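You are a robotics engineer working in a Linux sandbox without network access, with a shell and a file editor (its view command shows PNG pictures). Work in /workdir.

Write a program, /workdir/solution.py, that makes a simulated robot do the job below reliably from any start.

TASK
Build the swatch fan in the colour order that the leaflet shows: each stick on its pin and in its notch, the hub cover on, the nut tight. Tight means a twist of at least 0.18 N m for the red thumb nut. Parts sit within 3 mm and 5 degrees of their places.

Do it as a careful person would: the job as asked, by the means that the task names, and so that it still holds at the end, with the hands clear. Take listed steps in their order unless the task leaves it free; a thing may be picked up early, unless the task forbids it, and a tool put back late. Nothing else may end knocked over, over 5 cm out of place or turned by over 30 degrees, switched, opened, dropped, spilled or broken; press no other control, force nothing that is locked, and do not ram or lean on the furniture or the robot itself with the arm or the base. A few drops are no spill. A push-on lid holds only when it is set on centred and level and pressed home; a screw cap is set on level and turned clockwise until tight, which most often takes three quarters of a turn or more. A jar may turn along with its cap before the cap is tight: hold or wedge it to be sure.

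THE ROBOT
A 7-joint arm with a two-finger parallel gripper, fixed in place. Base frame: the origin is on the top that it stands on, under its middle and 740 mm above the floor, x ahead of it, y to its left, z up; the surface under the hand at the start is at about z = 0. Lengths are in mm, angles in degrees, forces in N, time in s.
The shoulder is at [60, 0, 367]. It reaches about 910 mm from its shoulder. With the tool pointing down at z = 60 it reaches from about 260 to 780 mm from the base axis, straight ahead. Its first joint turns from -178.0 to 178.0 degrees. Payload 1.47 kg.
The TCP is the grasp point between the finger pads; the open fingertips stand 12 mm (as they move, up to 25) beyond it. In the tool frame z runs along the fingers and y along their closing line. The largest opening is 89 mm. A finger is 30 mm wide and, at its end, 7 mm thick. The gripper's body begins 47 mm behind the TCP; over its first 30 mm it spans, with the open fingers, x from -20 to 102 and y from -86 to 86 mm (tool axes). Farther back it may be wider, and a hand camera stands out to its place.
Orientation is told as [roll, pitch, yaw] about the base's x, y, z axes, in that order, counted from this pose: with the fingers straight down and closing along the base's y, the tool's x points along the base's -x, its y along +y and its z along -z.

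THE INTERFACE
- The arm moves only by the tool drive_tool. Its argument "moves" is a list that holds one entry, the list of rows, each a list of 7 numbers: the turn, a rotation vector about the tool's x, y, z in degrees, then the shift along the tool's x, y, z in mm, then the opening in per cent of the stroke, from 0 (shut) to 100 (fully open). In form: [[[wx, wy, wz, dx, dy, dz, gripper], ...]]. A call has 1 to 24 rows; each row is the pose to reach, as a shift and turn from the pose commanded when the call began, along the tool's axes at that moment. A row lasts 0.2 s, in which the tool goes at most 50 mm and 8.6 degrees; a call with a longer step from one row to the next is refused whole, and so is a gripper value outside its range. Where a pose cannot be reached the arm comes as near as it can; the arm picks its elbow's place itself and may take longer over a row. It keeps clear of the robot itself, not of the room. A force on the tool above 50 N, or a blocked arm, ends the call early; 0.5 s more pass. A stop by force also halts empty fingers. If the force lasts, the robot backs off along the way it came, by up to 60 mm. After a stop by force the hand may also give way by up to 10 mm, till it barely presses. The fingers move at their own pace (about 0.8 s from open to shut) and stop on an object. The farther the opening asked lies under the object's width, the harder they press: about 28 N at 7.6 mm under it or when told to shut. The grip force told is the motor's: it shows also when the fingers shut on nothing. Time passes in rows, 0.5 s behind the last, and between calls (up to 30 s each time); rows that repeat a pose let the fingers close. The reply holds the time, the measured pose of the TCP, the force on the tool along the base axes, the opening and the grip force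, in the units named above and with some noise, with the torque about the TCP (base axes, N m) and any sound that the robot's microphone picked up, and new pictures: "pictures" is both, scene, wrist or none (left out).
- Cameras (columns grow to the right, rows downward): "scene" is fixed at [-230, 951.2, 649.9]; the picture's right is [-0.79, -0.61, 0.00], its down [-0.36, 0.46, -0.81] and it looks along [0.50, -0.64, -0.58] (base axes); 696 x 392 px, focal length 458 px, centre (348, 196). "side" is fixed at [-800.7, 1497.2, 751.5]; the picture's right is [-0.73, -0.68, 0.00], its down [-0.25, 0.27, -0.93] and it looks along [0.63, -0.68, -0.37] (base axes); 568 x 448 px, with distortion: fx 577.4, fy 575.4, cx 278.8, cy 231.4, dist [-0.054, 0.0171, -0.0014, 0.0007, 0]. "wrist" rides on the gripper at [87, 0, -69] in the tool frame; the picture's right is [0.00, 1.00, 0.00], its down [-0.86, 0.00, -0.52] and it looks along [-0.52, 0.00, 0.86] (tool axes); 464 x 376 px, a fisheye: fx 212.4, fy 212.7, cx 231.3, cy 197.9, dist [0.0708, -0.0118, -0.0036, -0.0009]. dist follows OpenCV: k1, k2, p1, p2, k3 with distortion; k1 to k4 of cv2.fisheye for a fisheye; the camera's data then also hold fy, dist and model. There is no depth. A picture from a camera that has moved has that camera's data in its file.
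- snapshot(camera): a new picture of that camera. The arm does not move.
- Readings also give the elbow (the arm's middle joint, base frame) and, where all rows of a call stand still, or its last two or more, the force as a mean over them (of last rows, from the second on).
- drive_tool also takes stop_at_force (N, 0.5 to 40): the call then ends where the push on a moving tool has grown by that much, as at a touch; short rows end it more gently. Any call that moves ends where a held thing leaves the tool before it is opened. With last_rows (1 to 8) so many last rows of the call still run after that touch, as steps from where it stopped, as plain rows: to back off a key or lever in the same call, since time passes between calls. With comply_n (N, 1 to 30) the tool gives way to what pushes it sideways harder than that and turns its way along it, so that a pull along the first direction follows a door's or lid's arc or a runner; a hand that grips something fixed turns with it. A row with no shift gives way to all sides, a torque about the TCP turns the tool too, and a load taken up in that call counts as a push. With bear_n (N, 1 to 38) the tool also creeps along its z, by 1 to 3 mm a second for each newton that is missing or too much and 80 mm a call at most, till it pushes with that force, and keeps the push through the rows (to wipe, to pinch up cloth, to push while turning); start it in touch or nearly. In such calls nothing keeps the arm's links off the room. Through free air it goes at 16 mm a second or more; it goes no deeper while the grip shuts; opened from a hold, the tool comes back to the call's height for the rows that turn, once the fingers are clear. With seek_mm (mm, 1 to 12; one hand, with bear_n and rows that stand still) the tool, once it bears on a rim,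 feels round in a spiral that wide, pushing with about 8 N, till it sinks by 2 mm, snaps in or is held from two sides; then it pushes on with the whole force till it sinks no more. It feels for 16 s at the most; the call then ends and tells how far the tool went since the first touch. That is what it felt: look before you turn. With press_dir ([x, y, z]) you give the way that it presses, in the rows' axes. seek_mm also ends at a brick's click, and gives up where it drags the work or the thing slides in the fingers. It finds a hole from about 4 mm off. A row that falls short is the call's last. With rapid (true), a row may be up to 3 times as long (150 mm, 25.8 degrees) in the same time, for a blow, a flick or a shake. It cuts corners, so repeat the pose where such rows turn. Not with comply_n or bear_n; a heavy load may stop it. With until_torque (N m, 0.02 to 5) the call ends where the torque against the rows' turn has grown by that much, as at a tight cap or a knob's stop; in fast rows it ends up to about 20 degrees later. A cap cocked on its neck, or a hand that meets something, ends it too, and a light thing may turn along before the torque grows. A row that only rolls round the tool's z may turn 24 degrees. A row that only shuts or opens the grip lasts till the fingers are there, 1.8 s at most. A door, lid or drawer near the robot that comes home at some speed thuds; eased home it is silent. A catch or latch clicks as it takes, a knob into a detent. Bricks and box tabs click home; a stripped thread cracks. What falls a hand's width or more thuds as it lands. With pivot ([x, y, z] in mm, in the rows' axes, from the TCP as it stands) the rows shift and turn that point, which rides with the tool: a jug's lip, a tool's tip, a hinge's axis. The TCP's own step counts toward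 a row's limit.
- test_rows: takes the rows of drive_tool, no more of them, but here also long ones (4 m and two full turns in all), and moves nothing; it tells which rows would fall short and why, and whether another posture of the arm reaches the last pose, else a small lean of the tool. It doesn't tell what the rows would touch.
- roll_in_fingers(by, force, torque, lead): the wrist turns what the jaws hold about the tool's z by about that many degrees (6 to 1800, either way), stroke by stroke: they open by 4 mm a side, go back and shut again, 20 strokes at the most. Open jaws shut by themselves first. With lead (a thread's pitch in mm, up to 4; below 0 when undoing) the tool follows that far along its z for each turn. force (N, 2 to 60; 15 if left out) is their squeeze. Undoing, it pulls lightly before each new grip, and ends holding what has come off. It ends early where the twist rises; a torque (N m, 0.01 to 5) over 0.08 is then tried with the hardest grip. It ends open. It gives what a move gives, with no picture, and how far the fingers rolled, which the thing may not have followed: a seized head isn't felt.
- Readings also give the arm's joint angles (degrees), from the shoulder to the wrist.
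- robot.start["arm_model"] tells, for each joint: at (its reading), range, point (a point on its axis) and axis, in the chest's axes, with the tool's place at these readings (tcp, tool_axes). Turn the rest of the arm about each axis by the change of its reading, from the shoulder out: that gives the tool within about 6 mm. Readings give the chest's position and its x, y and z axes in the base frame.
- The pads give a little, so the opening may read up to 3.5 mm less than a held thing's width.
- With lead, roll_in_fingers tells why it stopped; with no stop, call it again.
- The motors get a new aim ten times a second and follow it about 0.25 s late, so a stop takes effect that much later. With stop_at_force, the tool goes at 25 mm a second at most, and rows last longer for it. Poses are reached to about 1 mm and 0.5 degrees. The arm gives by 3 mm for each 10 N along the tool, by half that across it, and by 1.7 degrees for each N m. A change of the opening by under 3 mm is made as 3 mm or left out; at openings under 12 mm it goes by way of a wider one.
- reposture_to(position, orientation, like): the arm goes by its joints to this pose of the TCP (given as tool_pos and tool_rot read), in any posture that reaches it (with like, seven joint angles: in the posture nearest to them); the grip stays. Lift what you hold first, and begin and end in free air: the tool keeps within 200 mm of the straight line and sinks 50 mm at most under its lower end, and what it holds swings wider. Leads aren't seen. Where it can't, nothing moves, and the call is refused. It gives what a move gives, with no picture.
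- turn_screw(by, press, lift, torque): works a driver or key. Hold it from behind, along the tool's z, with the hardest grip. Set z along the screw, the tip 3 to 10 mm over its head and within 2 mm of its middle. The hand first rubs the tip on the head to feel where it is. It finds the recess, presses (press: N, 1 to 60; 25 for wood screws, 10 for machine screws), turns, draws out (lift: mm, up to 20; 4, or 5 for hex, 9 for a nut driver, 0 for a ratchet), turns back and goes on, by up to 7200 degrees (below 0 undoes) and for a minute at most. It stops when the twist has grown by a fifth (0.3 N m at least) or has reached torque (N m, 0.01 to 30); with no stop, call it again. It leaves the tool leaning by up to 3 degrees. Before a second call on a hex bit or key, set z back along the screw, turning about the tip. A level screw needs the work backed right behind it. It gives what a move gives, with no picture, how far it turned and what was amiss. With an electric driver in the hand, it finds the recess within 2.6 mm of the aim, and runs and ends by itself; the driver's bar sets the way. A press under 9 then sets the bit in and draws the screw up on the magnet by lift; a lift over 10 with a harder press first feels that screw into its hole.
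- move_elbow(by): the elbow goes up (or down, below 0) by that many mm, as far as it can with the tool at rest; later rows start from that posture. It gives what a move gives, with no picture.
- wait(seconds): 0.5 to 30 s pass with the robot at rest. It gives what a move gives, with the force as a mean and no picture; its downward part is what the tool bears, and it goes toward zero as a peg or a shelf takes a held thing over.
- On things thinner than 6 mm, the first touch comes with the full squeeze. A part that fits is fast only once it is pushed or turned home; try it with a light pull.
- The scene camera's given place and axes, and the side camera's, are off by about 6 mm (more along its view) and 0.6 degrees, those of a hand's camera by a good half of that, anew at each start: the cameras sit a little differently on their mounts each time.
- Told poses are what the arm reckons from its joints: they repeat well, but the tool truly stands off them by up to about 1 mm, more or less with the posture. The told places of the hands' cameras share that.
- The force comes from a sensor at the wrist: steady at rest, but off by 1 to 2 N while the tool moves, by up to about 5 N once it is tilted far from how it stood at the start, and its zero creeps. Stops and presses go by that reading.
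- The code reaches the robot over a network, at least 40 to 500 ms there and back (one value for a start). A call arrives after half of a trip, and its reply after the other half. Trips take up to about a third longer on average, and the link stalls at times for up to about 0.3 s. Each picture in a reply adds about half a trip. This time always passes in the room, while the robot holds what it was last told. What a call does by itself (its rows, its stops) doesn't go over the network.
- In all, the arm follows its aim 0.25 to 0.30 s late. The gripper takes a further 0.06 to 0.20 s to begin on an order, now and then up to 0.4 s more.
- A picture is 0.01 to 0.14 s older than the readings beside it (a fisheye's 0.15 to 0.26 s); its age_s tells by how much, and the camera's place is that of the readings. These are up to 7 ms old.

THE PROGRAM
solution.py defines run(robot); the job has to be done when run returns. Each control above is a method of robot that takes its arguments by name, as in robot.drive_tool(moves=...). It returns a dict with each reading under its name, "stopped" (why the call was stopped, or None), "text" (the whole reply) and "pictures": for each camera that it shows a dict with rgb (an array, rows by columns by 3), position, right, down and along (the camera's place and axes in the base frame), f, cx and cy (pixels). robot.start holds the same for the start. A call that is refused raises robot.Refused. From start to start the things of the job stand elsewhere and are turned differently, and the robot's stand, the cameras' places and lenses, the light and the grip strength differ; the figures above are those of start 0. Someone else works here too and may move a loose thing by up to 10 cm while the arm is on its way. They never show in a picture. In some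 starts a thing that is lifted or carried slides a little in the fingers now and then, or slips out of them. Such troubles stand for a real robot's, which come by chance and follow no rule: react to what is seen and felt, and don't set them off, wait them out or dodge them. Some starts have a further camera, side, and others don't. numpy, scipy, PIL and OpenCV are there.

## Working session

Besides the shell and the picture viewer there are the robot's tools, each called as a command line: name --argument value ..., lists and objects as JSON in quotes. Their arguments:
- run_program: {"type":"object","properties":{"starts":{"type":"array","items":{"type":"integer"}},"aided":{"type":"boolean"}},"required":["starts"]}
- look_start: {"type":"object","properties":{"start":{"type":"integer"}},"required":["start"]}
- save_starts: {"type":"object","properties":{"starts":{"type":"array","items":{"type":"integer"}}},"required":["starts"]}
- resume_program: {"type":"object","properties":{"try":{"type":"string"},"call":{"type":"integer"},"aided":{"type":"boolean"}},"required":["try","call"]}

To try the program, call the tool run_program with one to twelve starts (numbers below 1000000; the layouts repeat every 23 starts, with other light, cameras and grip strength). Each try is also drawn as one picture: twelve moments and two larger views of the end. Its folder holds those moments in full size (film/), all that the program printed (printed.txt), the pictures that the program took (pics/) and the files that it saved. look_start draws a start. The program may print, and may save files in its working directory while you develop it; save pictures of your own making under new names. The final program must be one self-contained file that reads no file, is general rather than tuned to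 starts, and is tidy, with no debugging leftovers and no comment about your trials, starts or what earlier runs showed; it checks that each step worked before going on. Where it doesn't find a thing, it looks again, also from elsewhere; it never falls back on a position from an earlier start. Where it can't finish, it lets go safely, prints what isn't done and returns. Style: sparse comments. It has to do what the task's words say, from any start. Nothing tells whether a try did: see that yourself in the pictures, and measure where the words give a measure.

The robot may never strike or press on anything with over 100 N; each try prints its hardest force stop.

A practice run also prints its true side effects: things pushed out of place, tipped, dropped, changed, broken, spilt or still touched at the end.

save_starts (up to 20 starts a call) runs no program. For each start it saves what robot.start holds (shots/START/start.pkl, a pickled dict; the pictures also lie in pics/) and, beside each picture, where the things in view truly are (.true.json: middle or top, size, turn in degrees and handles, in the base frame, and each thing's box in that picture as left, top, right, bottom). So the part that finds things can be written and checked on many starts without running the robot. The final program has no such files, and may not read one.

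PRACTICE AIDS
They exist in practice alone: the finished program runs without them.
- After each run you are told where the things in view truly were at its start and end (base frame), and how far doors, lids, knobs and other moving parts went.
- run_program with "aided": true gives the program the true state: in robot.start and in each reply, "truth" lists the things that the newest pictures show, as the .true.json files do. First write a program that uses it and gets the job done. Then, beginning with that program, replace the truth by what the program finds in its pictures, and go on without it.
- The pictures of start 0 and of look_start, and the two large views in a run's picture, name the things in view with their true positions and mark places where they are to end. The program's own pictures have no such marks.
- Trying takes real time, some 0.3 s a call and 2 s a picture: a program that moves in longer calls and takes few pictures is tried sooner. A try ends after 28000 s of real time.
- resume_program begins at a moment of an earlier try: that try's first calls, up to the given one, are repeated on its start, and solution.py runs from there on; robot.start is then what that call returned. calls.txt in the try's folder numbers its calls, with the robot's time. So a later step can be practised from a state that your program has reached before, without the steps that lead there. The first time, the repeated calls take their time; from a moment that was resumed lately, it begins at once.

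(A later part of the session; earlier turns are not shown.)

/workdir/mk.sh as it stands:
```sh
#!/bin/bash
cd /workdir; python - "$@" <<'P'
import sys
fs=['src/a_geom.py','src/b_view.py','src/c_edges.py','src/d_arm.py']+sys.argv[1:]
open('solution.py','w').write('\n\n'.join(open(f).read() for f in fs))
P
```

```bash
cd /workdir; cat src/c_edges.py src/d_arm.py
```

```text
# ---------------------------------------------------------------- measuring things by their edges

BRIGHTER, DARKER, LESS_BLUE, ANY = np.ones(3) / 3 ** 0.5, -np.ones(3) / 3 ** 0.5, -Z, np.zeros(3)
HIDDEN = np.nan


def wall(path, foot, change, place=np.eye(4)):
    """Pieces of a wall's top edge, with the thing to the left of the path.

    Where the wall faces the camera, its foot is the outline instead. `change` is the way that
    the colour goes from the thing outward.
    """
    path = apply(place, path)
    along = np.diff(path, axis=0)
    along /= norm(along, axis=1, keepdims=True)
    return [((a + b) / 2, t, np.cross(t, Z), (a[2] + b[2]) / 2 - foot, change)
            for a, b, t in zip(path, path[1:], along)]


def arc(radius, z, count, first=0.0, last=360.0):
    return radius * heading(np.linspace(first, last, count + 1)) + z * Z


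class Outline:
    """A thing's edges, as groups of short pieces."""

    def __init__(self, *groups):
        self.tops, self.along, self.outward, self.depths, self.change = map(np.array, zip(*sum(groups, [])))
        self.groups = np.repeat(np.arange(len(groups)), [len(group) for group in groups])

    def measure(self, view, camera, place, reach):
        """For each piece in sight: its point, the edge near it (pixel, normal), whether there is one, its group."""
        eye = apply(inv(place), camera[:3, 3])
        facing = ((eye - self.tops) * self.outward).sum(1) > 0
        points = self.tops - np.where(facing, self.depths, 0)[:, None] * Z
        usable = np.flatnonzero(np.isfinite(points[:, 2]))
        uv, ahead, outside = (view.project(apply(place, (points + 0.3 * d)[usable]), camera)
                              for d in (0, self.along, self.outward))
        tangent = (ahead - uv) / (norm(ahead - uv, axis=1, keepdims=True) + 1e-9)
        normal = tangent[:, ::-1] * [-1, 1]
        normal *= np.where(((outside - uv) * normal).sum(1) < 0, -1, 1)[:, None]
        shown = view.shows(uv + 2 * normal) & view.shows(uv - 2 * normal)
        usable, uv, tangent, normal = usable[shown], uv[shown], tangent[shown], normal[shown]
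        if not len(usable):
            return points[usable], uv, normal, np.zeros(0, bool), usable
        steps = np.arange(-reach - 2, reach + 2.1, 0.25)
        scan = uv[:, None] + steps[:, None] * normal[:, None]
        profile = sum(pick(view.light, scan + s * tangent[:, None], cv2.INTER_CUBIC) for s in (-1, 0, 1)) / 3
        slope = 4 * gaussian_filter1d(profile, 2.5, axis=1, order=1)
        change = self.change[usable]
        strength = np.where(change.any(1)[:, None], (slope * change[:, None]).sum(2), 0.6 * norm(slope, axis=2))
        before, peak, after = strength[:, 7:-9], strength[:, 8:-8], strength[:, 9:-7]
        least = 0.02 * norm(profile, axis=2).max(1, keepdims=True) + 1.5
        worth = peak * ((peak > before) & (peak >= after) & (peak > least) & view.shows(scan[:, 8:-8]))
        best = np.arange(len(uv)), (worth * np.exp(-(steps[8:-8] / reach) ** 2)).argmax(1)
        a, b, c = before[best], peak[best], after[best]
        offset = steps[8:-8][best[1]] + 0.25 * np.clip((a - c) / (2 * (a - 2 * b + c) - 1e-9), -1, 1)
        return points[usable], uv + offset[:, None] * normal, normal, worth[best] > 0, self.groups[usable]

    def fit(self, views, place, spread, pivot=0 * Z, reaches=(7, 4, 3, 2, 2), mount=(0,) * 6):
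        """The pose that best lays the outline on the pictures, within `spread` of `place`.

        Also gives the share of the outline that was found there, and the camera's shift on its
        mount, if `mount` leaves that free.
        """
        scale = np.r_[spread, mount, np.full(3 * len(views), 0.4 if len(views) > 1 else 0)]
        free = np.eye(len(scale))[scale > 0]

        def state(x):
            d = (x @ free) * scale
            shift = pose(d[6:9], d[9:12])
            cameras = [pose(e) @ v.pose @ shift for v, e in zip(views, d[12:].reshape(-1, 3))]
            return place @ pose(pivot + d[:3], d[3:6]) @ pose(-pivot), shift, cameras

        def misses(x):
            thing, _, cameras = state(x)
            return np.concatenate([((v.project(apply(thing, p), c) - uv) * n).sum(1)
                                   for v, c, (p, uv, n, _, _) in zip(views, cameras, edges)])

        x = np.zeros(len(free))
        for reach in reaches:
            thing, _, cameras = state(x)
            edges = [self.measure(v, c, thing, reach) for v, c in zip(views, cameras)]
            found = np.concatenate([e[3] for e in edges])
            miss = misses(x)
            slopes = np.array([(misses(x + 0.01 * e) - miss) / 0.01 for e in np.eye(len(x))])
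            step = 0 * x
            for tolerance in reach * np.array([1, 0.6, 0.4, 0.25, 0.2, 0.2]):
                weighted = slopes * found * 3 / (1 + ((miss + step @ slopes) / tolerance) ** 2)
                step = -np.linalg.solve(weighted @ slopes.T + np.eye(len(x)), weighted @ miss + x)
            x = x + step
        thing, shift, _ = state(x)
        agree, groups = found & (abs(misses(x)) < 0.8), np.concatenate([e[4] for e in edges])
        shares = [agree[groups == g].mean() for g in np.flatnonzero(np.bincount(groups) >= 6)]
        return Fit(thing, sum(shares) / max(len(shares), 2), shift)


def stand_outline():
    hub = wall(arc(51.8, HUB_TOP, 48, -20, 200), BASE_TOP, BRIGHTER)
    for first in (212, 290):
        hub += wall(arc(50, HUB_TOP + STICK_THICK, 12, first, first + 38), BASE_TOP, BRIGHTER)
    base, notches = [], []
    for a, b in (((-110, -55.2), (-40, -55.2)), ((40, -55.2), (110, -55.2)),
                 ((124, -44), (124, 0)), ((-124, 0), (-124, -44))):
        base += wall(line((*a, BASE_TOP), (*b, BASE_TOP), 10), HIDDEN, LESS_BLUE)
    for angle in SLOTS:
        place = level((0, 0, 0), angle)
        notches += wall(line((NOTCH_IN, 5, HUB_TOP), (NOTCH_IN, -5, HUB_TOP), 3), BASE_TOP, BRIGHTER, place)
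        notches += wall(line((NOTCH_OUT, -4, HUB_TOP), (NOTCH_OUT, 4, HUB_TOP), 2), BASE_TOP, BRIGHTER, place)
        for side in (-1, 1):
            ear = line((113 + 4 * side, 11.1 * side, EAR_TOP), (113 - 4 * side, 11.1 * side, EAR_TOP), 3)
            notches += wall(ear, BASE_TOP, BRIGHTER, place)
            notches += [(apply(place, (NOTCH_IN, 11.1 * side, z)), Z, side * place[:3, 1], HIDDEN, BRIGHTER)
                        for z in (16, 20, 24)]
    return Outline(hub, base, notches)


def stick_outline():
    top = STICK_THICK
    eye = wall(arc(2.5, top, 12)[::-1], top, DARKER) + wall(line((-6, 3.6, top), (-6, -3.6, top), 4), top, DARKER)
    sides, nail = [], []
    for side in (-1, 1):
        for first, last, half, count in ((-3, 7, STICK_HALF, 5), (17, 68, 5.5, 17)):
            path = line((first, side * STICK_HALF, top), (last, side * half, top), count)
            sides += wall(path[::-side], HIDDEN, DARKER)
        xs = np.arange(89.0, 121.1, 2.0)
        nail += wall(np.c_[xs, side * (nail_half(xs) + 0.15), 0 * xs + 1.2][::-side], 1.2, ANY)
    return Outline(eye, sides, nail)


def cover_outline():
    rim = [wall(arc(COVER_RADIUS, 3, 20, first, first + 120), 3, ANY) for first in (60, 180, 300)]
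    return Outline(*rim, wall(arc(3.5, COVER_HEIGHT, 10)[::-1], COVER_HEIGHT, DARKER))


def nut_outline():
    return Outline(wall(arc(NUT_RADIUS, NUT_HEIGHT - 0.6, 30), 0.6, ANY),
                   wall(arc(3, NUT_HEIGHT, 10)[::-1], NUT_HEIGHT, DARKER))


Fit = collections.namedtuple("Fit", "place share shift")
STAND_EDGES = stand_outline()
# ---------------------------------------------------------------- the arm

def unwound(tool, joints, limit):
    """The tool's pose, turned so that the last of these joints comes within the limit."""
    return tool @ pose(turn=(np.clip(joints[6], -limit, limit) - joints[6]) * Z)


class Chain:
    """The arm's joints, as robot.start describes them."""

    def __init__(self, start):
        model = start["arm_model"]
        chest, tool = pose(start["chest position"]), pose(model["tcp"])
        chest[:3, :3] = Rotation.from_matrix(np.array(start["chest axes"]).T).as_matrix()
        tool[:3, :3] = Rotation.from_matrix(np.array(model["tool_axes"]).T).as_matrix()
        self.tool, self.zero = chest @ tool, np.array(model["at"])
        self.points, self.axes = apply(chest, model["point"]), model["axis"] @ chest[:3, :3].T
        self.axes /= norm(self.axes, axis=1, keepdims=True)
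        low, high = np.array(model["range"]).T
        self.low, self.high = np.maximum(low + 4, EASY_POSTURES[0]), np.minimum(high - 4, EASY_POSTURES[1])
        self.foot = self.points[0] * [1, 1, 0]

    def forward(self, joints):
        """The tool's pose, and how it moves for each joint's turn in radians."""
        m, points, axes = np.eye(4), [], []
        for point, axis, angle in zip(self.points, self.axes, joints - self.zero):
            points.append(apply(m, point))
            axes.append(m[:3, :3] @ axis)
            step = pose(turn=axis * angle)
            step[:3, 3] = point - step[:3, :3] @ point
            m = m @ step
        tool = m @ self.tool
        return tool, np.vstack([np.cross(axes, tool[:3, 3] - points).T / 300, np.transpose(axes)])

    def guess(self, goal):
        azimuth = self.azimuth(apply(goal, -247 * Z))
        return np.array([azimuth, 30, 0, 120, 0, 30, wrap(180 + azimuth - yaw_of(goal @ DOWN))])

    def solve(self, goal):
        """Joints for this pose with the arm as nearly in an upright plane as it can be, or None."""
        joints = self.guess(goal)
        for count in range(40):
            joints = np.clip(joints, self.low, self.high)
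            tool, slopes = self.forward(joints)
            error = np.r_[(goal - tool)[:3, 3] / 300, np.radians(turn_of(goal @ inv(tool)))]
            if count > 12 and norm(error) < 1e-3:
                return joints
            stiff = np.array([0, 0, 1e-3, 0, 1e-4, 0, 0]) * (count < 12)
            free = np.ones(7)
            for _ in range(3):
                a = slopes * free
                step = np.linalg.solve(a.T @ a + np.diag(stiff + 1e-5), a.T @ error - stiff * np.radians(joints) * free)
                free[(joints <= self.low) & (step < 0) | (joints >= self.high) & (step > 0)] = 0
            step = np.degrees(step) * free
            joints = joints + step * min(1, 20 / (abs(step).max() + 1e-9))
        return None

    def levelled(self, joints, height):
        """The posture next to this one in which the tool points down at this height."""
        for _ in range(8):
            tool, slopes = self.forward(joints)
            error = np.r_[(height - tool[2, 3]) / 300, np.cross(Z, tool[:3, 2])[:2]]
            joints = joints + np.degrees(np.linalg.pinv(slopes[2:5]) @ error)
        return joints

    def azimuth(self, at):
        return bearing(at - self.foot)

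    def radius(self, at):
        return norm((at - self.foot)[:2])

    def leans(self, goal, pivot, along=None):
        """The pose tipped more and more about `pivot`, the way that helps the arm reach it."""
        out = heading(self.azimuth(pivot)) * (1 if self.radius(pivot) > 400 else -1)
        if along is not None:
            out = along * np.copysign(1, along @ out)
        return [pose(pivot, lean * np.cross(out, Z)) @ pose(-pivot) @ goal for lean in np.arange(0, 45, 2.5)]

    def nearest(self, goal):
        """The pose with the least lean and turn added that bring it within reach."""
        for tipped in self.leans(unwound(goal, self.guess(goal), 165), goal[:3, 3]):
            if self.solve(tipped) is not None:
                return tipped
        raise Trouble("a place is out of reach")


def hand_hull(opening):
    """Points on the outside of the hand, in the tool frame."""
    half, tip = max(opening, 2 * BOSS_RADIUS) / 2, fingertip(opening)
    fingers = [box((-15, 15), (-y, y), (z,)) for y, z in ((half + 7, tip), (half + 16, tip - 25), (half + 26, tip - 48))]
    return np.vstack(fingers + [box((-20, 20, 60, 102), np.linspace(-half - 42, half + 42, 7), (-47, -77)),
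                                ring(40, -80), box((-70, 0, 70), (-70, 0, 70), (-150, -200, -250))])


class Arm:
    def __init__(self, robot):
        self.robot, self.chain = robot, Chain(robot.start)
        self.opening = robot.start["width"]
        self.mount = np.eye(4)
        self.leaflet, self.load = None, []
        self.note(robot.start)

    def note(self, reply):
        self.reply, self.tool, self.width = reply, tool_pose(reply), reply["width"]
        self.joints = np.array(reply["joint angles"], float)
        if "left the tool" in (reply.get("stopped") or ""):
            raise Trouble("a part has slipped out of the fingers")

    def view(self, picture):
        view = View(picture)
        view.pose = view.told @ self.mount
        return view.without([apply(self.tool, body) for body in hand_bodies(self.width)])

    def look(self):
        self.drive([np.zeros(6)] * 2, pictures="wrist")
        return self.view(self.reply["pictures"]["wrist"])

    def drive(self, steps, **options):
        rows = [[*map(float, step), min(100.0, self.opening / MM_PER_CENT)] for step in steps]
        self.note(self.robot.drive_tool(moves=[rows], **options))

    def grip(self, opening):
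        self.opening = opening
        self.drive([np.zeros(6)] * 3)

    def move(self, goal, pace=30.0, **options):
        """Go straight toward the pose, ending on a short row, which lands best. True if it got there."""
        step = inv(self.tool) @ goal
        turn, shift = turn_of(step), step[:3, 3]
        count = int(min(22, np.ceil(max(norm(shift) / pace, norm(turn) / 6, 1))))
        shares = list(np.arange(1, count + 1) / count)
        if norm(shift) / count > 5:
            shares.insert(-1, 1 - 3 / norm(shift))
        self.drive([share * np.r_[turn, shift] for share in shares], **options)
        distance, angle = apart(self.tool, goal)
        return distance < 2.5 and angle < 2 and not self.reply["stopped"]

    def go(self, goal, **options):
        step = inv(self.tool) @ goal
        way = [self.tool @ pose(share * step[:3, 3], share * turn_of(step)) for share in np.linspace(0.2, 1, 9)]
        if not all(self.is_clear(tool, 6) for tool in way):
            raise Trouble("there is no room for the hand")
        if not self.move(goal, **options):
            raise Trouble("the hand was held up on its way")

    def rise(self, height):
        """Go straight up to this height, leaning on the way where the reach asks for it."""
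        if height - self.tool[2, 3] > 30 and self.tool[2, 3] < CARRY - 10:
            self.move(lifted(self.tool, 20), pace=10)
        if height - self.tool[2, 3] > 3:
            self.move(self.chain.nearest(at_height(unwound(self.tool, self.joints, 150), height)))

    def hull(self, tool):
        return apply(tool, np.vstack([hand_hull(self.opening), *(() if self.opening else self.load)]))

    def is_clear(self, tool, margin=30.0, opening=None):
        """Whether the hand and its load keep off the leaflet, and off the robot's own plate and post."""
        points = self.hull(tool) if opening is None else apply(tool, hand_hull(opening))
        hit = ((points > PLATE[0] - margin / 3) & (points < PLATE[1] + margin / 3)).all(1)
        hit |= norm(points[:, :2] - POST, axis=1) < 35 + margin
        if self.leaflet is not None:
            x, y, z = apply(inv(self.leaflet), points).T
            hit |= ((abs(x) < 210 + margin) & (y > z * np.tan(np.radians(LEAFLET_LEAN)) - margin)
                    & (y < 195 + margin) & (z < LEAFLET_TOP + margin))
        return not hit.any()

    def lowest(self, tool):
        return self.hull(tool)[:, 2].min()

    def routes(self, goal):
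        """Postures that lead to the pose: directly, over higher and higher ways, and with the tool kept down."""
        chain, end = self.chain, self.chain.solve(goal)
        for height in (0, 150, 200, 270, 360):
            yield [chain.solve(chain.nearest(at_height(m, height))) for m in (self.tool, goal) if m[2, 3] < height - 20] + [end]
        yield [chain.levelled(joints, HIGH + 20) for joints in np.linspace(self.joints, end, 6)[1:-1]] + [end]

    def free_route(self, goal):
        floor = min(self.lowest(self.tool) - 12, self.lowest(goal) - 12, LEAFLET_TOP + 15 if self.leaflet is None else CARRY)
        for stops in self.routes(goal):
            ways = np.vstack([np.linspace(a, b, 20)[1:] for a, b in zip([self.joints] + stops, stops)])
            tools = [self.chain.forward(joints)[0] for joints in ways]
            if all(self.lowest(tool) > floor and self.is_clear(tool, min(30, apart(tool, self.tool)[0] / 2))
                   for tool in tools):
                return stops
        return None

    def reposture(self, joints):
        goal = self.chain.forward(joints)[0]
        turn = Rotation.from_matrix((goal @ DOWN)[:3, :3]).as_euler("xyz", degrees=True)
        self.note(self.robot.reposture_to(position=goal[:3, 3].tolist(), orientation=turn.tolist(), like=joints.tolist()))
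        if apart(self.tool, goal)[0] > 8:
            raise Trouble("the arm was held up on its way")

    def travel(self, goal):
        """Go by the joints to a pose in free air; it is leaned into reach and raised clear if need be."""
        goals = (self.chain.nearest(lifted(goal, lift)) for lift in (0, 25, 50, 100, 160, 230))
        goal = next(filter(self.is_clear, goals), None)
        for height in () if goal is None else (0, MIDWAY, 240, HIGH):
            self.rise(height)
            stops = self.free_route(goal)
            with contextlib.suppress(self.robot.Refused):
                for stop in stops or ():
                    turns = abs(stop - self.joints)
                    parts = int((turns.max() if height else turns[0]) // 70) + 1
                    for joints in np.linspace(self.joints, stop, parts + 1)[1:]:
                        self.reposture(joints)
                if stops:
                    return
        raise Trouble("there is no free way for the hand")
```

```bash
cd /workdir; sed -n 1,340p src/e_job.py
```

```text
# ---------------------------------------------------------------- the parts

class Part:
    """A loose thing: how it looks, how it is held, and where it was last seen."""
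    place = home = seat = colour = None
    play, nudges = (3.0, 0.7, 2.5, 1.5, 4.0, 0.7), ()

    def has_colour(self, view, place, leeway=0.0):
        return True

    def fit(self, view, place, spread, nudges):
        """Its edges laid on the picture; a poor fit is tried again from these shifts of the pose."""
        best = self.edges.fit([view], place, spread, self.hold)
        for nudge in nudges:
            if best.share < 0.88:
                fit = self.edges.fit([view], place @ pose(nudge), spread, self.hold)
                best = fit if fit.share > best.share + 0.05 else best
        return best

    def spot(self, view, near, span):
        """Its pose, if the picture shows it beyond doubt."""
        best = Fit(None, 0.68, None)
        if self.place is not None:
            fit = self.fit(view, self.place, self.spread, self.nudges)
            best = fit if fit.share > 0.8 and self.has_colour(view, fit.place, 0.04) else best
        for z in self.levels:
            for score, place in self.pattern.search(view, z, near, span)[:3] if best.share < 0.88 else ():
                if score > self.least_score and norm((place - view.pose)[:3, 3]) < 370 and self.has_colour(view, place):
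                    fit = self.fit(view, place, self.spread, self.nudges)
                    best = fit if fit.share > best.share else best
        return best.place

    def sits(self, view, seat):
        """Whether the picture shows it in this seat; None if it doesn't tell."""
        fit = self.edges.fit([view], seat, self.spread, self.hold)
        off = inv(seat) @ fit.place
        return None if fit.share < 0.6 else norm(off[:2, 3]) < 2.5 and abs(off[2, 3]) < 2.6 and tilt_of(off) < 3.5


class Stick(Part):
    edges, bodies = stick_outline(), staticmethod(stick_bodies)
    hold, tips, width, release = np.array([43.0, 0, 2]), -5.5, 11.0, 17.0
    levels, least_score, spread = (RAIL_TOP, 2.0, HUB_TOP + 2), 0.7, (3, 3, 3, 1.5, 3, 3)
    nudges = box((-4, 4, -8, 8), (0,), (0,))

    def __init__(self, colour):
        self.name, self.colour, self.pattern = f"{colour} stick", colour, stick_pattern(colour)

    def has_colour(self, view, place, leeway=0.0):
        gaps = nail_gaps(view, place)
        return gaps[list(COLOURS).index(self.colour)] <= min(0.12, gaps.min()) + leeway

    def sits(self, view, seat):
        """As it rests in its notch, the eye stands high or aside when the pin is not in it."""
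        fit = self.edges.fit([view], seat, (1.5, 1.0, 0.4, 0.5, 2.0, 3.0), (113 - PIN_CIRCLE) * X)
        off = inv(seat) @ fit.place
        return None if fit.share < 0.7 else norm(off[:2, 3]) < 1.9 and abs(off[2, 3]) < 1.6 and tilt_of(off) < 3


class Cover(Part):
    name, pattern, edges, bodies = "hub cover", cover_pattern(), cover_outline(), staticmethod(cover_bodies)
    hold, tips, width, release = 10 * Z, 5.5, 2 * BOSS_RADIUS, 40.0
    levels, least_score, spread = (TRAY_FLOOR, HUB_TOP + STICK_THICK), 0.4, (4, 4, 4, 2, 2, 0)
    seat = pose((HUB_TOP + STICK_THICK) * Z)


class Nut(Part):
    name, pattern, edges, bodies = "thumb nut", nut_pattern(), nut_outline(), staticmethod(nut_bodies)
    hold, tips, width, release = 8 * Z, 3.0, 2 * NUT_RADIUS, 35.0
    levels, least_score, spread = (TRAY_FLOOR, BASE_TOP, STUD_TOP - LEAD_IN), 0.55, (3, 3, 4, 1, 1, 0)
    seat = pose((STUD_TOP - LEAD_IN) * Z)

    def sits(self, view, seat):
        height = nut_height(view, at_height(seat, 0))
        return None if height is None else height < seat[2, 3] + 2.6


def likeliest(hits, alike):
    """The places of these (score, place) hits, those that most others bear out first, none twice."""
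    support = [sum(score for score, other in hits if alike(place, other)) for _, place in hits]
    ranked = []
    for i in np.lexsort(([-score for score, _ in hits], np.negative(support))):
        if not any(alike(hits[i][1], other) for _, other in ranked):
            ranked.append((support[i], hits[i][1]))
    return ranked


def same_place(a, b):
    return norm((a - b)[:2, 3]) < 45 and abs(wrap(yaw_of(a) - yaw_of(b))) < 15


def same_rack(a, b):
    along, across, _ = abs((inv(a) @ b)[:3, 3])
    return along < 25 and across < 150 and abs(wrap(yaw_of(a) - yaw_of(b))) < 12


# ---------------------------------------------------------------- the job

class Job:
    def __init__(self, robot):
        self.robot, self.arm = robot, Arm(robot)
        self.azimuth, self.radius = self.arm.chain.azimuth, self.arm.chain.radius
        self.cover, self.nut = Cover(), Nut()
        self.parts = [*map(Stick, COLOURS), self.cover, self.nut]
        self.stand, self.trays = None, []
        self.in_hand = self.held = None
        self.seated, self.failures = [], collections.Counter()
        self.inspected = self.tight = False
        self.views = [self.arm.view(p) if name == "wrist" else View(p) for name, p in robot.start["pictures"].items()]

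    # ---- looking

    def look_from(self, at, height, yaw):
        self.arm.travel(hand_at((at[0], at[1], height), yaw))
        return self.arm.look()

    def built(self, stand):
        return [body for part in self.seated for body in part.bodies(stand @ part.seat)]

    def without_print(self, view):
        return view if self.arm.leaflet is None else view.without(leaflet_bodies(self.arm.leaflet))

    def loose_things(self, view):
        """The view without what could be taken for a loose part."""
        return self.without_print(view).without(self.built(self.stand))

    def glance_round(self):
        """New pictures from the fixed cameras."""
        for name in self.robot.start["pictures"]:
            if name != "wrist":
                self.views.append(View(self.robot.snapshot(camera=name)["pictures"][name]))

    def far_and_wide(self, pattern, look_at):
        """Find a big thing from high up: where the pictures hint at it, then all round."""
        arm, tried = self.arm, []
        facing = self.azimuth(arm.tool[:3, 3])
        for azimuth in sorted(range(-120, 101, 44), key=lambda azimuth: abs(azimuth - facing)):
            hits = [(score - 0.5, place) for view in self.views[-10:]
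                    for score, place in pattern.search(view)[:2] if score > 0.55]
            for _, place in likeliest(hits, same_place)[:2]:
                if self.radius(place[:3, 3]) < 780 and not any(same_place(place, old) for old in tried):
                    tried.append(place)
                    found = look_at(place)
                    if found is not None:
                        return found
            self.glance_round()
            self.views.append(self.look_from(arm.chain.foot + 380 * heading(azimuth), HIGH, azimuth + 25))
        return None

    def spot_stand(self, view, near, span=160):
        """The stand's pose in this picture, or None."""
        spread = (3, 3, 1.5, 0.2, 0.2, 2) if self.stand is not None else (5, 5, 8, 0.6, 0.6, 3)

        def fit_at(place):
            return STAND_EDGES.fit([view.without(self.built(place))], level((*place[:2, 3], 0), yaw_of(place)), spread)

        fits = [fit_at(near)]
        if fits[0].share < 0.7:
            for _, place in stand_pattern(self.seated).search(self.without_print(view), 0, near[:3, 3], span)[:4]:
                fits += [fit_at(place @ level(0 * Z, turn)) for turn in (0, 18, -18)]
        for fit in sorted(fits, key=lambda fit: -fit.share)[:2] + fits[:1]:
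            fit = fit_at(fit.place)
            if fit.share > (0.55 if self.stand is None or max(apart(fit.place, near)) < 5 else 0.7):
                return fit.place
        return None

    def find_stand(self):
        def look_at(place):
            at = place[:3, 3]
            self.views.append(self.look_from(at, HIGH if self.stand is None else MIDWAY, self.azimuth(at) + 300))
            return self.spot_stand(self.views[-1], place, 250)

        stand = None if self.stand is None else look_at(self.stand)
        stand = self.far_and_wide(stand_pattern(self.seated), look_at) if stand is None else stand
        if stand is None:
            raise Trouble("the stand was not found")
        return stand

    def read_leaflet(self):
        """The colour order, once two pictures agree on it."""
        arm, readings = self.arm, []

        def look_at(leaflet, spot):
            try:
                arm.travel(leaflet @ hand_at(spot, 90))
            except Trouble:
                return None
            view = arm.look()
            for score, place in LEAFLET.search(view, 0, apply(leaflet, LEAFLET.eye), 150)[:1]:
                if score > 0.8:
                    arm.leaflet = place
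                    readings.append(read_order(view, place))
                    return place
            return None

        if self.far_and_wide(LEAFLET, lambda place: look_at(place, (110, 20, HIGH))) is None:
            raise Trouble("the leaflet was not found")
        for spot in ((134, 10, 200), (134, 15, 160), (95, 10, 180), (170, 10, 180), (134, 40, 240), (134, -20, 130)):
            look_at(arm.leaflet, spot)
            if readings[-1] and readings.count(readings[-1]) > 1:
                return readings[-1]
        raise Trouble("the leaflet could not be read")

    def calibrate(self, stand, shots):
        """Measure the stand and how the hand's camera sits, from pictures taken at these heights and turns."""
        arm = self.arm
        for _ in range(3):
            at = stand[:3, 3]
            views = [self.look_from(at, height, self.azimuth(at) + turn) for height, turn in shots]
            places = [place for place in (self.spot_stand(view, stand) for view in views) if place is not None]
            stand = places[-1] if places else self.find_stand()
            fit = STAND_EDGES.fit(views, level((*stand[:2, 3], 0), yaw_of(stand)), (10, 10, 0.7, 0.15, 0.15, 5),
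                                  reaches=(12, 9, 6, 4, 3, 2, 2), mount=(4, 4, 7, 0.5, 0.5, 0.5))
            if len(places) >= len(views) - 1 and all(apart(p, stand)[0] < 25 for p in places) and fit.share > 0.65:
                arm.mount, self.stand = arm.mount @ fit.shift, fit.place
                self.views += views
                for view in self.views:
                    view.pose = view.told @ arm.mount if view.fisheye else view.told
                return
        raise Trouble("the stand could not be measured")

    def take_stock(self, view, parts):
        for part in parts:
            if part.place is None:
                part.place = part.spot(self.loose_things(view), apply(view.pose, 170 * Z), 300)

    def hunches(self, parts):
        """Where several pictures hint at these parts."""
        sticks, others = [], []
        for part, view in itertools.product(parts, [self.loose_things(view) for view in self.views[-10:]]):
            for score, place in part.pattern.search(view, part.levels[0], count=8)[:2]:
                if score > 0.68 and part.has_colour(view, place) and apart(place, self.stand)[0] < 560:
                    (sticks if part.colour else others).append((score, place))
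        ranked = likeliest(sticks, same_rack)[:4] + likeliest(others, same_place)[:4]
        return [place for support, place in sorted(ranked, key=lambda hunch: -hunch[0])
                if support > 1.3 and self.radius(place[:3, 3]) < 850]

    def search_at(self, at, yaw, parts):
        try:
            self.views.append(self.look_from(at, MIDWAY, yaw))
        except Trouble:
            return
        self.take_stock(self.views[-1], parts)

    def search(self, parts, last=None):
        """Look for these parts: where last seen, by hunch, then over all the places where work goes on."""
        def missing():
            return [part for part in parts if part.place is None]

        for sweep in range(2):
            if last is not None:
                self.search_at(last[:3, 3], self.azimuth(last[:3, 3]) + 180 - 140 * sweep, missing())
            for place in self.hunches(missing()):
                if missing():
                    self.search_at(apply(place, 70 * X), yaw_of(place) + 180 * sweep, missing())
            hub = self.stand[:3, 3]
            spots = [hub] + [m[:3, 3] for m in self.trays] + [(m[:3, 3] + hub) / 2 for m in self.trays]
            for at in spots + list(apply(self.stand, ring(170, 0, 4))):
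                if missing():
                    self.search_at(at, self.azimuth(at) + 180 - 140 * sweep, missing())
            if not missing():
                return
            self.glance_round()
        raise Trouble("not found: " + ", ".join(part.name for part in missing()))

    def survey(self):
        """Find everything, and give the sticks their seats in the leaflet's order."""
        self.arm.rise(HIGH)
        self.calibrate(self.find_stand(), [(HIGH, 300), (HIGH, 180), (HIGH, 60)])
        order = self.read_leaflet()
        sticks = self.parts[:-2] = sorted(self.parts[:-2], key=lambda stick: order.index(stick.colour))
        for k, stick in enumerate(sticks):
            stick.seat = slot(k)
        self.calibrate(self.stand, [(130, 60), (130, 180), (130, 300), (260, 300), (260, 120)])
        self.search(sticks)
        for stick in sticks:
            rack = [other.place for other in sticks if same_rack(stick.place, other.place)]
            middle = np.mean([place[:3, 3] for place in rack], 0)
            if len(rack) == 5 and norm(middle - stick.place[:3, 3]) < 10:
                self.trays.append(level((*middle[:2], 0), yaw_of(stick.place)) @ pose(13 * X))
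        for view in self.views[:-6:-1]:
            self.take_stock(view, [self.cover, self.nut])

    # ---- picking

    def obstacles(self):
        """Points on what stands low on the table and could be in the fingers' way."""
        points = [apply(self.stand, np.vstack([arc(125, 0, 80, 0, 180), line((-125, -56, 0), (125, -56, 0), 50)]))]
        for tray in self.trays:
            points.append(apply(tray, np.vstack([frame(TRAY_LONG - 4, TRAY_WIDE - 4, 0, 60), line((-4, -82, 0), (-4, 82, 0), 40)])))
        return np.vstack(points)

    def grip_pose(self, part, yaw, shift):
        """The tool's pose for taking the part, leaning no more than it must; None if there is none."""
        arm, hold = self.arm, apply(part.place, part.hold)
        tip, half, yaw = fingertip(part.width), part.width / 2 + 7, yaw_of(part.place) if part.colour else yaw
        upright = hand_at(hold + shift * heading(yaw) + (part.tips - part.hold[2] + tip) * Z, yaw)
        for grip in arm.chain.leans(upright, hold, None if part.colour else heading(yaw)):
            dip = apply(upright, tip * Z)[2] - apply(grip, box((-15, 15), (-half, half), (tip,)))[:, 2].min()
            grip = lifted(grip, max(0, dip - 1.5))
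            poses = grip, lifted(grip, 25)
            if all(arm.is_clear(m, 20, part.release) for m in poses) and all(arm.chain.solve(m) is not None for m in poses):
                return grip
        return None

    def grips(self, part):
        """Ways to take the part, as (yaw, shift along the fingers' width), the best first."""
        if part.colour:
            return [(yaw_of(part.place), 0.0)]
        at, ways = part.place[:3, 3], []
        for turn in range(-180, 180, 15):
            yaw = self.azimuth(at) + turn + (20 if self.radius(at) > 480 else 180)
            merits = []
            for shift in (0, -4, 4, -8, 8):
                x, y, _ = abs(apply(inv(level(at, yaw) @ pose(shift * X)), self.obstacles())).T
                room = np.maximum(x - 15, y - part.release / 2 - 7).min()
                merits.append((30 * min(room, 3.5) - 3 * abs(shift) - abs(turn) / 6, yaw, shift))
            ways.append(max(merits))
        usable = []
        for merit, yaw, shift in sorted(ways, reverse=True):
            grip = self.grip_pose(part, yaw, shift) if len(usable) < 6 else None
            if grip is not None:
                usable.append((merit - tilt_of(grip @ DOWN), yaw, shift))
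        if not usable:
            raise Trouble(f"the {part.name} is out of reach")
        return [(yaw, shift) for _, yaw, shift in sorted(usable, reverse=True)]

    def close_in(self, part):
        """Bring the camera over the part and see it there. Gives the picture and the pose to grip it in."""
        for _ in range(4):
            if part.place is None:
                self.search([part])
            was, ways = part.place, self.grips(part)
            yaw, shift = ways[self.failures[part] % len(ways)]
            hold = apply(was, part.hold)
            over = hold + 57 * heading(yaw)
            if self.radius(over) > 240 and self.arm.is_clear(hand_at(over + 25 * Z, yaw), opening=part.release):
                view = self.look_from(over, max(OVER, hold[2] + 65), yaw)
            else:
                view = self.look_from(hold, CARRY + 20, yaw)
```

```bash
cd /workdir; sed -n 340,660p src/e_job.py; cat tail.py quick.py summ.sh
```

```text
                view = self.look_from(hold, CARRY + 20, yaw)
            part.place = part.spot(self.loose_things(view), apply(was, part.pattern.eye), 150)
            if part.place is None:
                self.search([part], was)
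            elif norm((part.place - was)[:2, 3]) < 12 and abs(wrap(yaw_of(part.place) - yaw_of(was))) < 10:
                grip = self.grip_pose(part, yaw, shift)
                if grip is not None:
                    return view, grip
        raise Trouble(f"the {part.name} did not stay where it was seen")

    def pick(self, part):
        arm = self.arm
        first, grip = self.close_in(part)
        on_stand = part.colour and part.place[2, 3] > HUB_TOP - 3
        arm.opening = part.release + (8 if part.colour and not on_stand else 0)
        arm.go(lifted(grip, 24))
        fit = part.edges.fit([first, arm.look()], part.place, part.spread, part.hold)
        if fit.share < 0.62:
            raise Trouble(f"the {part.name} is not where it was")
        was, part.place = (level(apply(m, part.hold), yaw_of(m) if part.colour else 0) for m in (part.place, fit.place))
        grip, part.place = part.place @ inv(was) @ grip, fit.place
        if not arm.move(grip, pace=2.5, stop_at_force=3):
            arm.move(lifted(arm.tool, 1.2))
            if arm.tool[2, 3] - grip[2, 3] > (8 if part.colour else 4):
                raise Trouble(f"the fingers met something beside the {part.name}")
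        arm.grip(0)
        if abs(arm.width - part.width + 0.5) > 3.5:
            raise Trouble(f"the fingers missed the {part.name}")
        if not part.colour:
            part.place = part.place @ level(0 * Z, yaw_of(grip @ DOWN) - yaw_of(part.place))
        part.home = part.place if part.home is None else part.home
        self.in_hand, self.held = part, inv(arm.tool) @ part.place
        self.held[1, 3] -= apply(self.held, part.hold)[1]
        arm.load = part.bodies(self.held)
        arm.rise(max(CARRY, arm.tool[2, 3] + 40))

    # ---- carrying and placing

    def holding(self, part):
        return self.held is not None and abs(self.arm.width - part.width + 0.5) < 4.5 and self.arm.opening == 0

    def size_up(self, part):
        """Measure the held part and the stand in one picture. Gives how far either had shifted."""
        arm, view = self.arm, self.arm.look()
        if not self.holding(part):
            raise Trouble(f"the {part.name} has left the fingers")
        was = arm.tool @ self.held
        fit = part.fit(view, was, part.play, box((0, -4, 4, -8, 8, -13, 13), (0,), (0, -5))[1:])
        now = fit.place if fit.share > 0.55 else was
        self.held = inv(arm.tool) @ now
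        stand = self.spot_stand(view.without(part.bodies(now)), self.stand)
        if stand is None:
            return np.inf
        shifted, self.stand = max(apart(now, was)[0], *apart(stand, self.stand)), stand
        return shifted

    def aim(self, seat):
        """The tool's pose that brings the held part level onto this seat of the stand."""
        return self.stand @ seat @ inv(self.held)

    def bring_over(self, part, seat, gap):
        """Carry the held part to just above its seat, and make sure of both there."""
        arm = self.arm
        for attempt in range(4):
            over = self.aim(seat)
            over[:3, 3] = self.stand[:3, 3] + max(CARRY + 60 * attempt, over[2, 3] + gap + 15) * Z
            arm.travel(over)
            if self.size_up(part) < 25:
                for _ in range(3):
                    arm.go(lifted(self.aim(seat), gap))
                    shifted = self.size_up(part)
                    if shifted < 3:
                        return
                    if shifted > 25:
                        break
                arm.rise(CARRY)
        raise Trouble("the stand is not to be seen")

    def lower(self, place, start, force=3):
        """Feel the held part down to this pose from `start` above it. Gives the height at which it stopped."""
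        arm, goal = self.arm, place @ inv(self.held)
        arm.go(lifted(goal, start))
        arm.move(lifted(goal, -3), pace=1.6, stop_at_force=force)
        return arm.tool[2, 3] - goal[2, 3]

    def coax(self, height, width):
        """Push on the held part that stopped this high, then circle it till it finds its way. Gives its new height."""
        arm = self.arm
        for rows, options in ((6, {}), (2, {"seek_mm": width})):
            if height > 0.7:
                before = arm.tool[2, 3]
                arm.drive([np.zeros(6)] * rows, bear_n=4, press_dir=(-arm.tool[2, :3]).tolist(), **options)
                height -= before - arm.tool[2, 3]
        return height

    def slip_on(self, part, yaw):
        """Bring the part's hole over the stud and down it, the hand facing `yaw` if there is room. Gives the seat."""
        arm = self.arm
        for turn in (0, 45, -45, 90, -90, 135, -135, 180, 0):
            seat = level(part.seat[:3, 3], yaw + turn)
            if all(arm.is_clear(m, 20) and arm.chain.solve(m) is not None for m in (self.aim(seat), lifted(self.aim(seat), 40))):
                break
        entered = at_height(seat, STUD_TOP - LEAD_IN)
        self.bring_over(part, entered, LEAD_IN + 7)
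        height = self.lower(self.stand @ entered, LEAD_IN + 4)
        if height > LEAD_IN / 2:
            height = self.coax(height - 1.5, 4) + 1.5
            if height > LEAD_IN / 2:
                raise Trouble(f"the {part.name} missed the stud")
            self.held = inv(arm.tool) @ lifted(self.stand @ entered, height)
        return seat

    def let_go(self, part):
        arm = self.arm
        part.place, self.held = arm.tool @ self.held, None
        arm.grip(part.release)
        arm.move(arm.tool @ pose(-30 * Z), pace=10)

    def put_back(self, part):
        """Set the held part down where it was first taken from."""
        self.arm.travel(at_height(part.home @ inv(self.held), CARRY))
        self.lower(part.home, 15)
        self.let_go(part)
        self.arm.rise(CARRY)

    def put_stick(self, stick):
        """Lower the stick onto its pin. At every third attempt it is left to settle by itself."""
        self.bring_over(stick, stick.seat, 12)
        height = self.lower(self.stand @ stick.seat, 8)
        height = self.coax(height, 2.5) if height < 5 else height
        if height > 2.5 and self.failures[stick] % 3 < 2:
            raise Trouble(f"the {stick.name} would not go down")

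    def put_cover(self):
        seat = self.slip_on(self.cover, -90)
        self.lower(self.stand @ seat, 8, force=5)

    def put_nut(self):
        self.slip_on(self.nut, self.azimuth(self.stand[:3, 3]) + 180 - yaw_of(self.stand))

    def install(self, part):
        if self.held is None:
            self.pick(part)
        if part.colour:
            self.put_stick(part)
        elif part is self.cover:
            self.put_cover()
        else:
            self.put_nut()
        self.inspected = self.inspected and part is self.nut
        self.let_go(part)
        if not self.confirm(part):
            raise Trouble(f"the {part.name} is not in its seat")
        self.seated.append(part)
        self.arm.rise(CARRY)

    # ---- the nut

    def take_nut(self):
        self.arm.grip(0)
        if abs(self.arm.width - self.nut.width) > 3:
            raise Trouble("the fingers missed the nut")

    def twist_holds(self):
        """Turn the nut in small steps, reading the twist at rest. True if it stands what counts as tight."""
        arm, twists = self.arm, [0.0]
        if arm.joints[6] > 0:
            arm.drive([np.r_[turn * Z, 0, 0, 0] for turn in np.linspace(-12, -60, 5)])
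        self.take_nut()
        while len(twists) < 22 and min(twists[-2:]) < TWIST:
            arm.drive([np.r_[(2 if twists[-1] < TWIST else 0) * Z, 0, 0, 0]] * 3)
            twists.append(arm.reply["moment"][2])
        arm.grip(self.nut.release)
        return sorted(twists)[-2] > TIGHT + 0.02

    def tighten(self):
        """Run the nut down its thread with an upright hand and pull it tight."""
        arm, nut = self.arm, self.nut
        yaw = self.azimuth(self.stand[:3, 3]) + 270
        arm.opening = nut.release
        arm.travel(hand_at(apply(self.stand, CARRY * Z), yaw))
        for _ in range(2):
            if not self.find_in(self.arm.look(), nut):
                raise Trouble("the stand is not to be seen")
            arm.go(hand_at(apply(self.stand, (STUD_TOP + 42) * Z), yaw))
        if not arm.move(hand_at(apply(self.stand, (BOSS_TOP + 7 + fingertip(nut.width)) * Z), yaw), pace=3, stop_at_force=3):
            raise Trouble("the fingers met something beside the nut")
        self.take_nut()
        for _ in range(6):
            arm.note(self.robot.roll_in_fingers(by=1080, lead=PITCH / 2, torque=TWIST))
            arm.opening = arm.width
            if arm.reply["stopped"] and self.twist_holds():
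                break
        else:
            raise Trouble("the nut does not take the thread")
        arm.move(lifted(arm.tool, 30), pace=10)
        nut.seat = pose(BOSS_TOP * Z)
        try:
            self.tight = self.confirm(nut)
        finally:
            nut.seat = Nut.seat
        if not self.tight:
            raise Trouble("the nut has stuck above the cover")

    # ---- checking

    def find_in(self, view, part=None):
        """Take the stand's pose from this picture, in which the part may be on its seat."""
        stand = self.spot_stand(view.without(part.bodies(self.stand @ part.seat) if part else []), self.stand)
        self.stand = self.stand if stand is None else stand
        return stand is not None

    def sits(self, part, view):
        others = [other for other in self.seated if other is not part and part.colour]
        view = view.without([body for other in others for body in other.bodies(self.stand @ other.seat)])
        return part.sits(view, self.stand @ part.seat)

    def seen_seated(self, part):
        """Look at the part's seat from close by, and from other sides till a picture tells."""
        for turn in (0, 70, -70):
            seat = self.stand @ part.seat
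            yaw = turn + (yaw_of(seat) if part.colour else self.azimuth(seat[:3, 3]) + 150)
            at = apply(seat, part.hold)
            view = self.look_from(at + (20 if part.colour else 0) * heading(yaw), at[2] + 55, yaw)
            verdict = self.sits(part, view) if self.find_in(view, part) else None
            if verdict is not None:
                return verdict
        return False

    def confirm(self, part):
        """Whether the part that was just let go is in its seat."""
        view = self.arm.look()
        return self.find_in(view, part) and self.sits(part, view) or self.seen_seated(part)

    def inspect(self):
        """Look over what lies on top of the stand, and strike off what has left its seat."""
        view = self.look_from(apply(self.stand, 8 * Y), CARRY + 30, yaw_of(self.stand) - 90)
        if not self.find_in(view):
            self.stand = self.find_stand()
        on_top = self.seated[-1:] if self.cover in self.seated else self.seated
        for part in [part for part in on_top if not self.sits(part, view)]:
            if not self.seen_seated(part):
                self.seated.remove(part)
                part.place = self.stand @ part.seat

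    # ---- the whole

    def next_part(self):
        return next((part for part in self.parts if part not in self.seated), None)

    def step(self, part):
        if part is None:
            self.tighten()
        elif part is self.cover and not self.inspected:
            if part.home is not None:
                self.pick(part)
                self.put_back(part)
            self.inspect()
            self.inspected = self.next_part() is part
        else:
            self.install(part)

    def recover(self, part):
        """Get clear after a step that failed. The part is kept if it is still held well."""
        arm, failures = self.arm, self.failures[part]
        if self.held is not None:
            arm.grip(0)
            if not self.holding(part):
                below = arm.tool @ self.held
                part.place, self.held = level((*below[:2, 3], part.levels[0]), yaw_of(below)), None
                self.inspected = self.inspected and part is self.nut
        if self.held is None and arm.opening < part.release:
            arm.grip(part.release)
        arm.rise(CARRY)
        if self.held is not None and (failures % 3 == 2 or part is self.cover and not self.inspected):
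            self.put_back(part)
        if self.held is None and (part is self.nut or part.colour and failures % 3 == 2):
            self.inspect()

    def build(self):
        try:
            self.survey()
        except (Trouble, self.robot.Refused):
            self.survey()
        while self.next_part() or not self.tight:
            part = self.next_part()
            try:
                self.step(part)
            except (Trouble, self.robot.Refused):
                self.failures[part or self.nut] += 1
                if self.failures[part or self.nut] > 11:
                    raise
                with contextlib.suppress(Trouble, self.robot.Refused):
                    self.recover(part or self.nut)

    def leave(self):
        """Set down what is still held and take the hand away."""
        if self.held is not None:
            try:
                self.put_back(self.in_hand)
            except (Trouble, self.robot.Refused):
                self.arm.move(at_height(self.arm.tool, 20), pace=5, stop_at_force=3)
                self.let_go(self.in_hand)
        self.arm.rise(MIDWAY + 60)

    def not_done(self):
        missing = [f"the {part.name} is not in place" for part in self.parts if part not in self.seated]
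        return missing + ([] if self.tight else ["the nut is not tight"])


def run(robot):
    job = Job(robot)
    try:
        job.build()
        print("The fan is built and the nut is tight.")
    except (Trouble, robot.Refused) as trouble:
        print(f"Stopped because {trouble}. Not done: {'; '.join(job.not_done())}.")
    with contextlib.suppress(Trouble, robot.Refused):
        job.leave()
# ---- development tracing
import pickle as _pk, time as _tm, os as _os, sys as _sys
_LOG=[]; _F=[None]; _J=[None]
def _six(m): return None if m is None else np.round(np.r_[m[:3,3],turn_of(m)],1).tolist()
def _say(*a):
    if _F[0] is None: _F[0]=open('trace.txt','w')
    j=_J[0]; print('%6.1f c%d p%d'%(j.arm.reply['t'] if j else 0,_N[0],len(_LOG)-1),*a,file=_F[0],flush=True)
_N=[0]
def _wrap(cls,name,show):
    f=getattr(cls,name)
    def g(self,*a,**k):
        try: r=f(self,*a,**k)
        except Exception as e:
            if not getattr(e,'_seen',0): e._seen=1; _say('!!',name,type(e).__name__,str(e)[:300],_six(_J[0].arm.tool@DOWN),_J[0].arm.joints.tolist(),[_six(x@DOWN) for x in a if isinstance(x,np.ndarray) and x.shape==(4,4)]); print('!! t=%s %s: %s'%(_J[0].arm.reply['t'],name,str(e)[:110]))
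            raise
        s=show(self,r,*a,**k)
        if s is not None: _say(name,s)
        return r
    setattr(cls,name,g)
def _look(arm,v):
    j=_J[0]; _LOG.append((_sys._getframe(3).f_code.co_name,{k:x for k,x in arm.reply.items()},arm.mount,j.stand,j.held))
    with open('log.pkl','ab') as f: _pk.dump(_LOG[-1],f)
    _LOG[-1]=None
_last=[None]
def _fit(o,r,views,place,*a,**k):
    _last[0]=r
    if o is STAND_EDGES: _last.append(r.share)
    if _sys._getframe(2).f_code.co_name in ('pick','sits','calibrate') and r.share>0.45: return '%s %.2f %s'%(_sys._getframe(2).f_code.co_name,r.share,_six(inv(place)@r.place))+(' mount %s'%_six(r.shift) if 'mount' in k else '')
def _note(arm,r,reply):
    _N[0]+=1
    if not _J[0]: return None
    extra=[l for l in reply['text'].split('\n') if l and not l.startswith(('t:','tool_','contact_f','mean f','moment','width','grasp_f','joint','elbow','chest','stopped','truth','pictures'))]
    st=(reply.get('stopped') or '').replace('the force on the tool changed by as much as was asked','touch').split('; the commanded')[0]
    if extra or (st and 'touch' not in st): return 'STOP %s F=%s M=%s %s'%(st[:200],reply['contact_force'],reply['moment'],' | '.join(extra)[:300])
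_wrap(Arm,'look',_look); _wrap(Outline,'fit',_fit); _wrap(Arm,'note',_note)
_wrap(Arm,'move',lambda a,r,g,**k: None if r or _sys._getframe(2).f_code.co_name=='lower' else 'SHORT %s %s'%(_six(inv(g)@a.tool),np.round(a.joints).tolist()))
_wrap(Arm,'grip',lambda a,r,o:'%s -> %s G=%s F=%s'%(o,a.width,a.reply['grasp_force'],a.reply['contact_force']))
_wrap(Arm,'travel',lambda a,r,g:'%s lean %.0f %s'%(np.round(a.tool[:3,3]).tolist(),tilt_of(a.tool@DOWN),np.round(a.joints).astype(int).tolist()))
_wrap(Part,'spot',lambda p,r,*a: None if r is None and _sys._getframe(2).f_code.co_name=='take_stock' else '%s %s'%(p.name,_six(r)))
_wrap(Part,'fit',lambda p,r,v,place,*a:'size_up %.2f %s'%(r.share,_six(inv(place)@r.place)) if _sys._getframe(2).f_code.co_name=='size_up' else None)
_wrap(Job,'spot_stand',lambda j,r,*a:'%s %.2f'%(_six(r),_last[-1]))
_wrap(Job,'hunches',lambda j,r,*a:[_six(x) for x in r])
_wrap(Job,'read_leaflet',lambda j,r:'%s %s'%(r,_six(j.arm.leaflet)))
_wrap(Job,'lower',lambda j,r,*a,**k:'%.1f F=%s'%(r,j.arm.reply['contact_force']))
_wrap(Job,'sits',lambda j,r,p,*a:'%s %s'%(p.name,r))
def _snap(j,name):
    st={k:v for k,v in j.__dict__.items() if k in('stand','trays','held','tight','inspected')}
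    st.update(parts=[(p.name,p.place,p.home,p.seat) for p in j.parts],seated=[p.name for p in j.seated],mount=j.arm.mount,leaflet=j.arm.leaflet,opening=j.arm.opening,start={k:v for k,v in j.robot.start.items() if k!='pictures'})
    _pk.dump(st,open('state_%s.pkl'%name.replace(' ','_'),'wb')); return '===== '+name
_wrap(Job,'twist_holds',lambda j,r:'%s'%r)
_wrap(Arm,'drive',lambda a,r,*x,**k:'twist %s'%a.reply['moment'] if _sys._getframe(2).f_code.co_name=='twist_holds' else None)
_wrap(Job,'inspect',lambda j,r:'%d seated'%len(j.seated))
_wrap(Job,'tighten',lambda j,r:_snap(j,'tight'))
_wrap(Job,'step',lambda j,r,p:None)
_wrap(Job,'coax',lambda j,r,h,w:None if h<=0.7 else '%.1f -> %.1f %s'%(h,r,'seek' if 'first touch' in j.arm.reply['text'] else 'push'))
_wrap(Job,'recover',lambda j,r,p:'done')
_wrap(Job,'put_back',lambda j,r,p:'done')
_wrap(Job,'pick',lambda j,r,p:'%s held %s'%(p.name,_six(DOWN@j.held)))
_wrap(Job,'install',lambda j,r,p,*a:_snap(j,p.name))
_wrap(Job,'survey',lambda j,r:_snap(j,'survey'))
_init=Job.__init__
def _new(self,robot):
    _init(self,robot); _J[0]=self
Job.__init__=_new
_run=run
def run(robot):
    class R:
        def __getattr__(s,k):
            if _J[0] and _J[0].arm.reply['t']>1100: raise SystemExit
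            return getattr(robot,k)
        def roll_in_fingers(s,**k):
            r=robot.roll_in_fingers(**dict(k,by=100)); _say('rolled',r['joint angles']); _J[0].tight=True; raise Trouble('quick end')
    try: _run(R())
    except SystemExit: print('time cap')
#!/bin/bash
for d in /workdir/runs/$1_start*; do echo "== $(basename $d) end $(tail -1 $d/trace.txt | cut -c1-50) seeks $(grep -c coax $d/trace.txt)"; grep -E '!!|STOP|False|None$' $d/trace.txt | grep -v "quick end\|spot \|first touch" | cut -c1-${2:-130} | head -${3:-14}; done
```

```bash
cd /workdir; ./mk.sh src/e_job.py; python -c "import solution"
```

```text
(no output)
```

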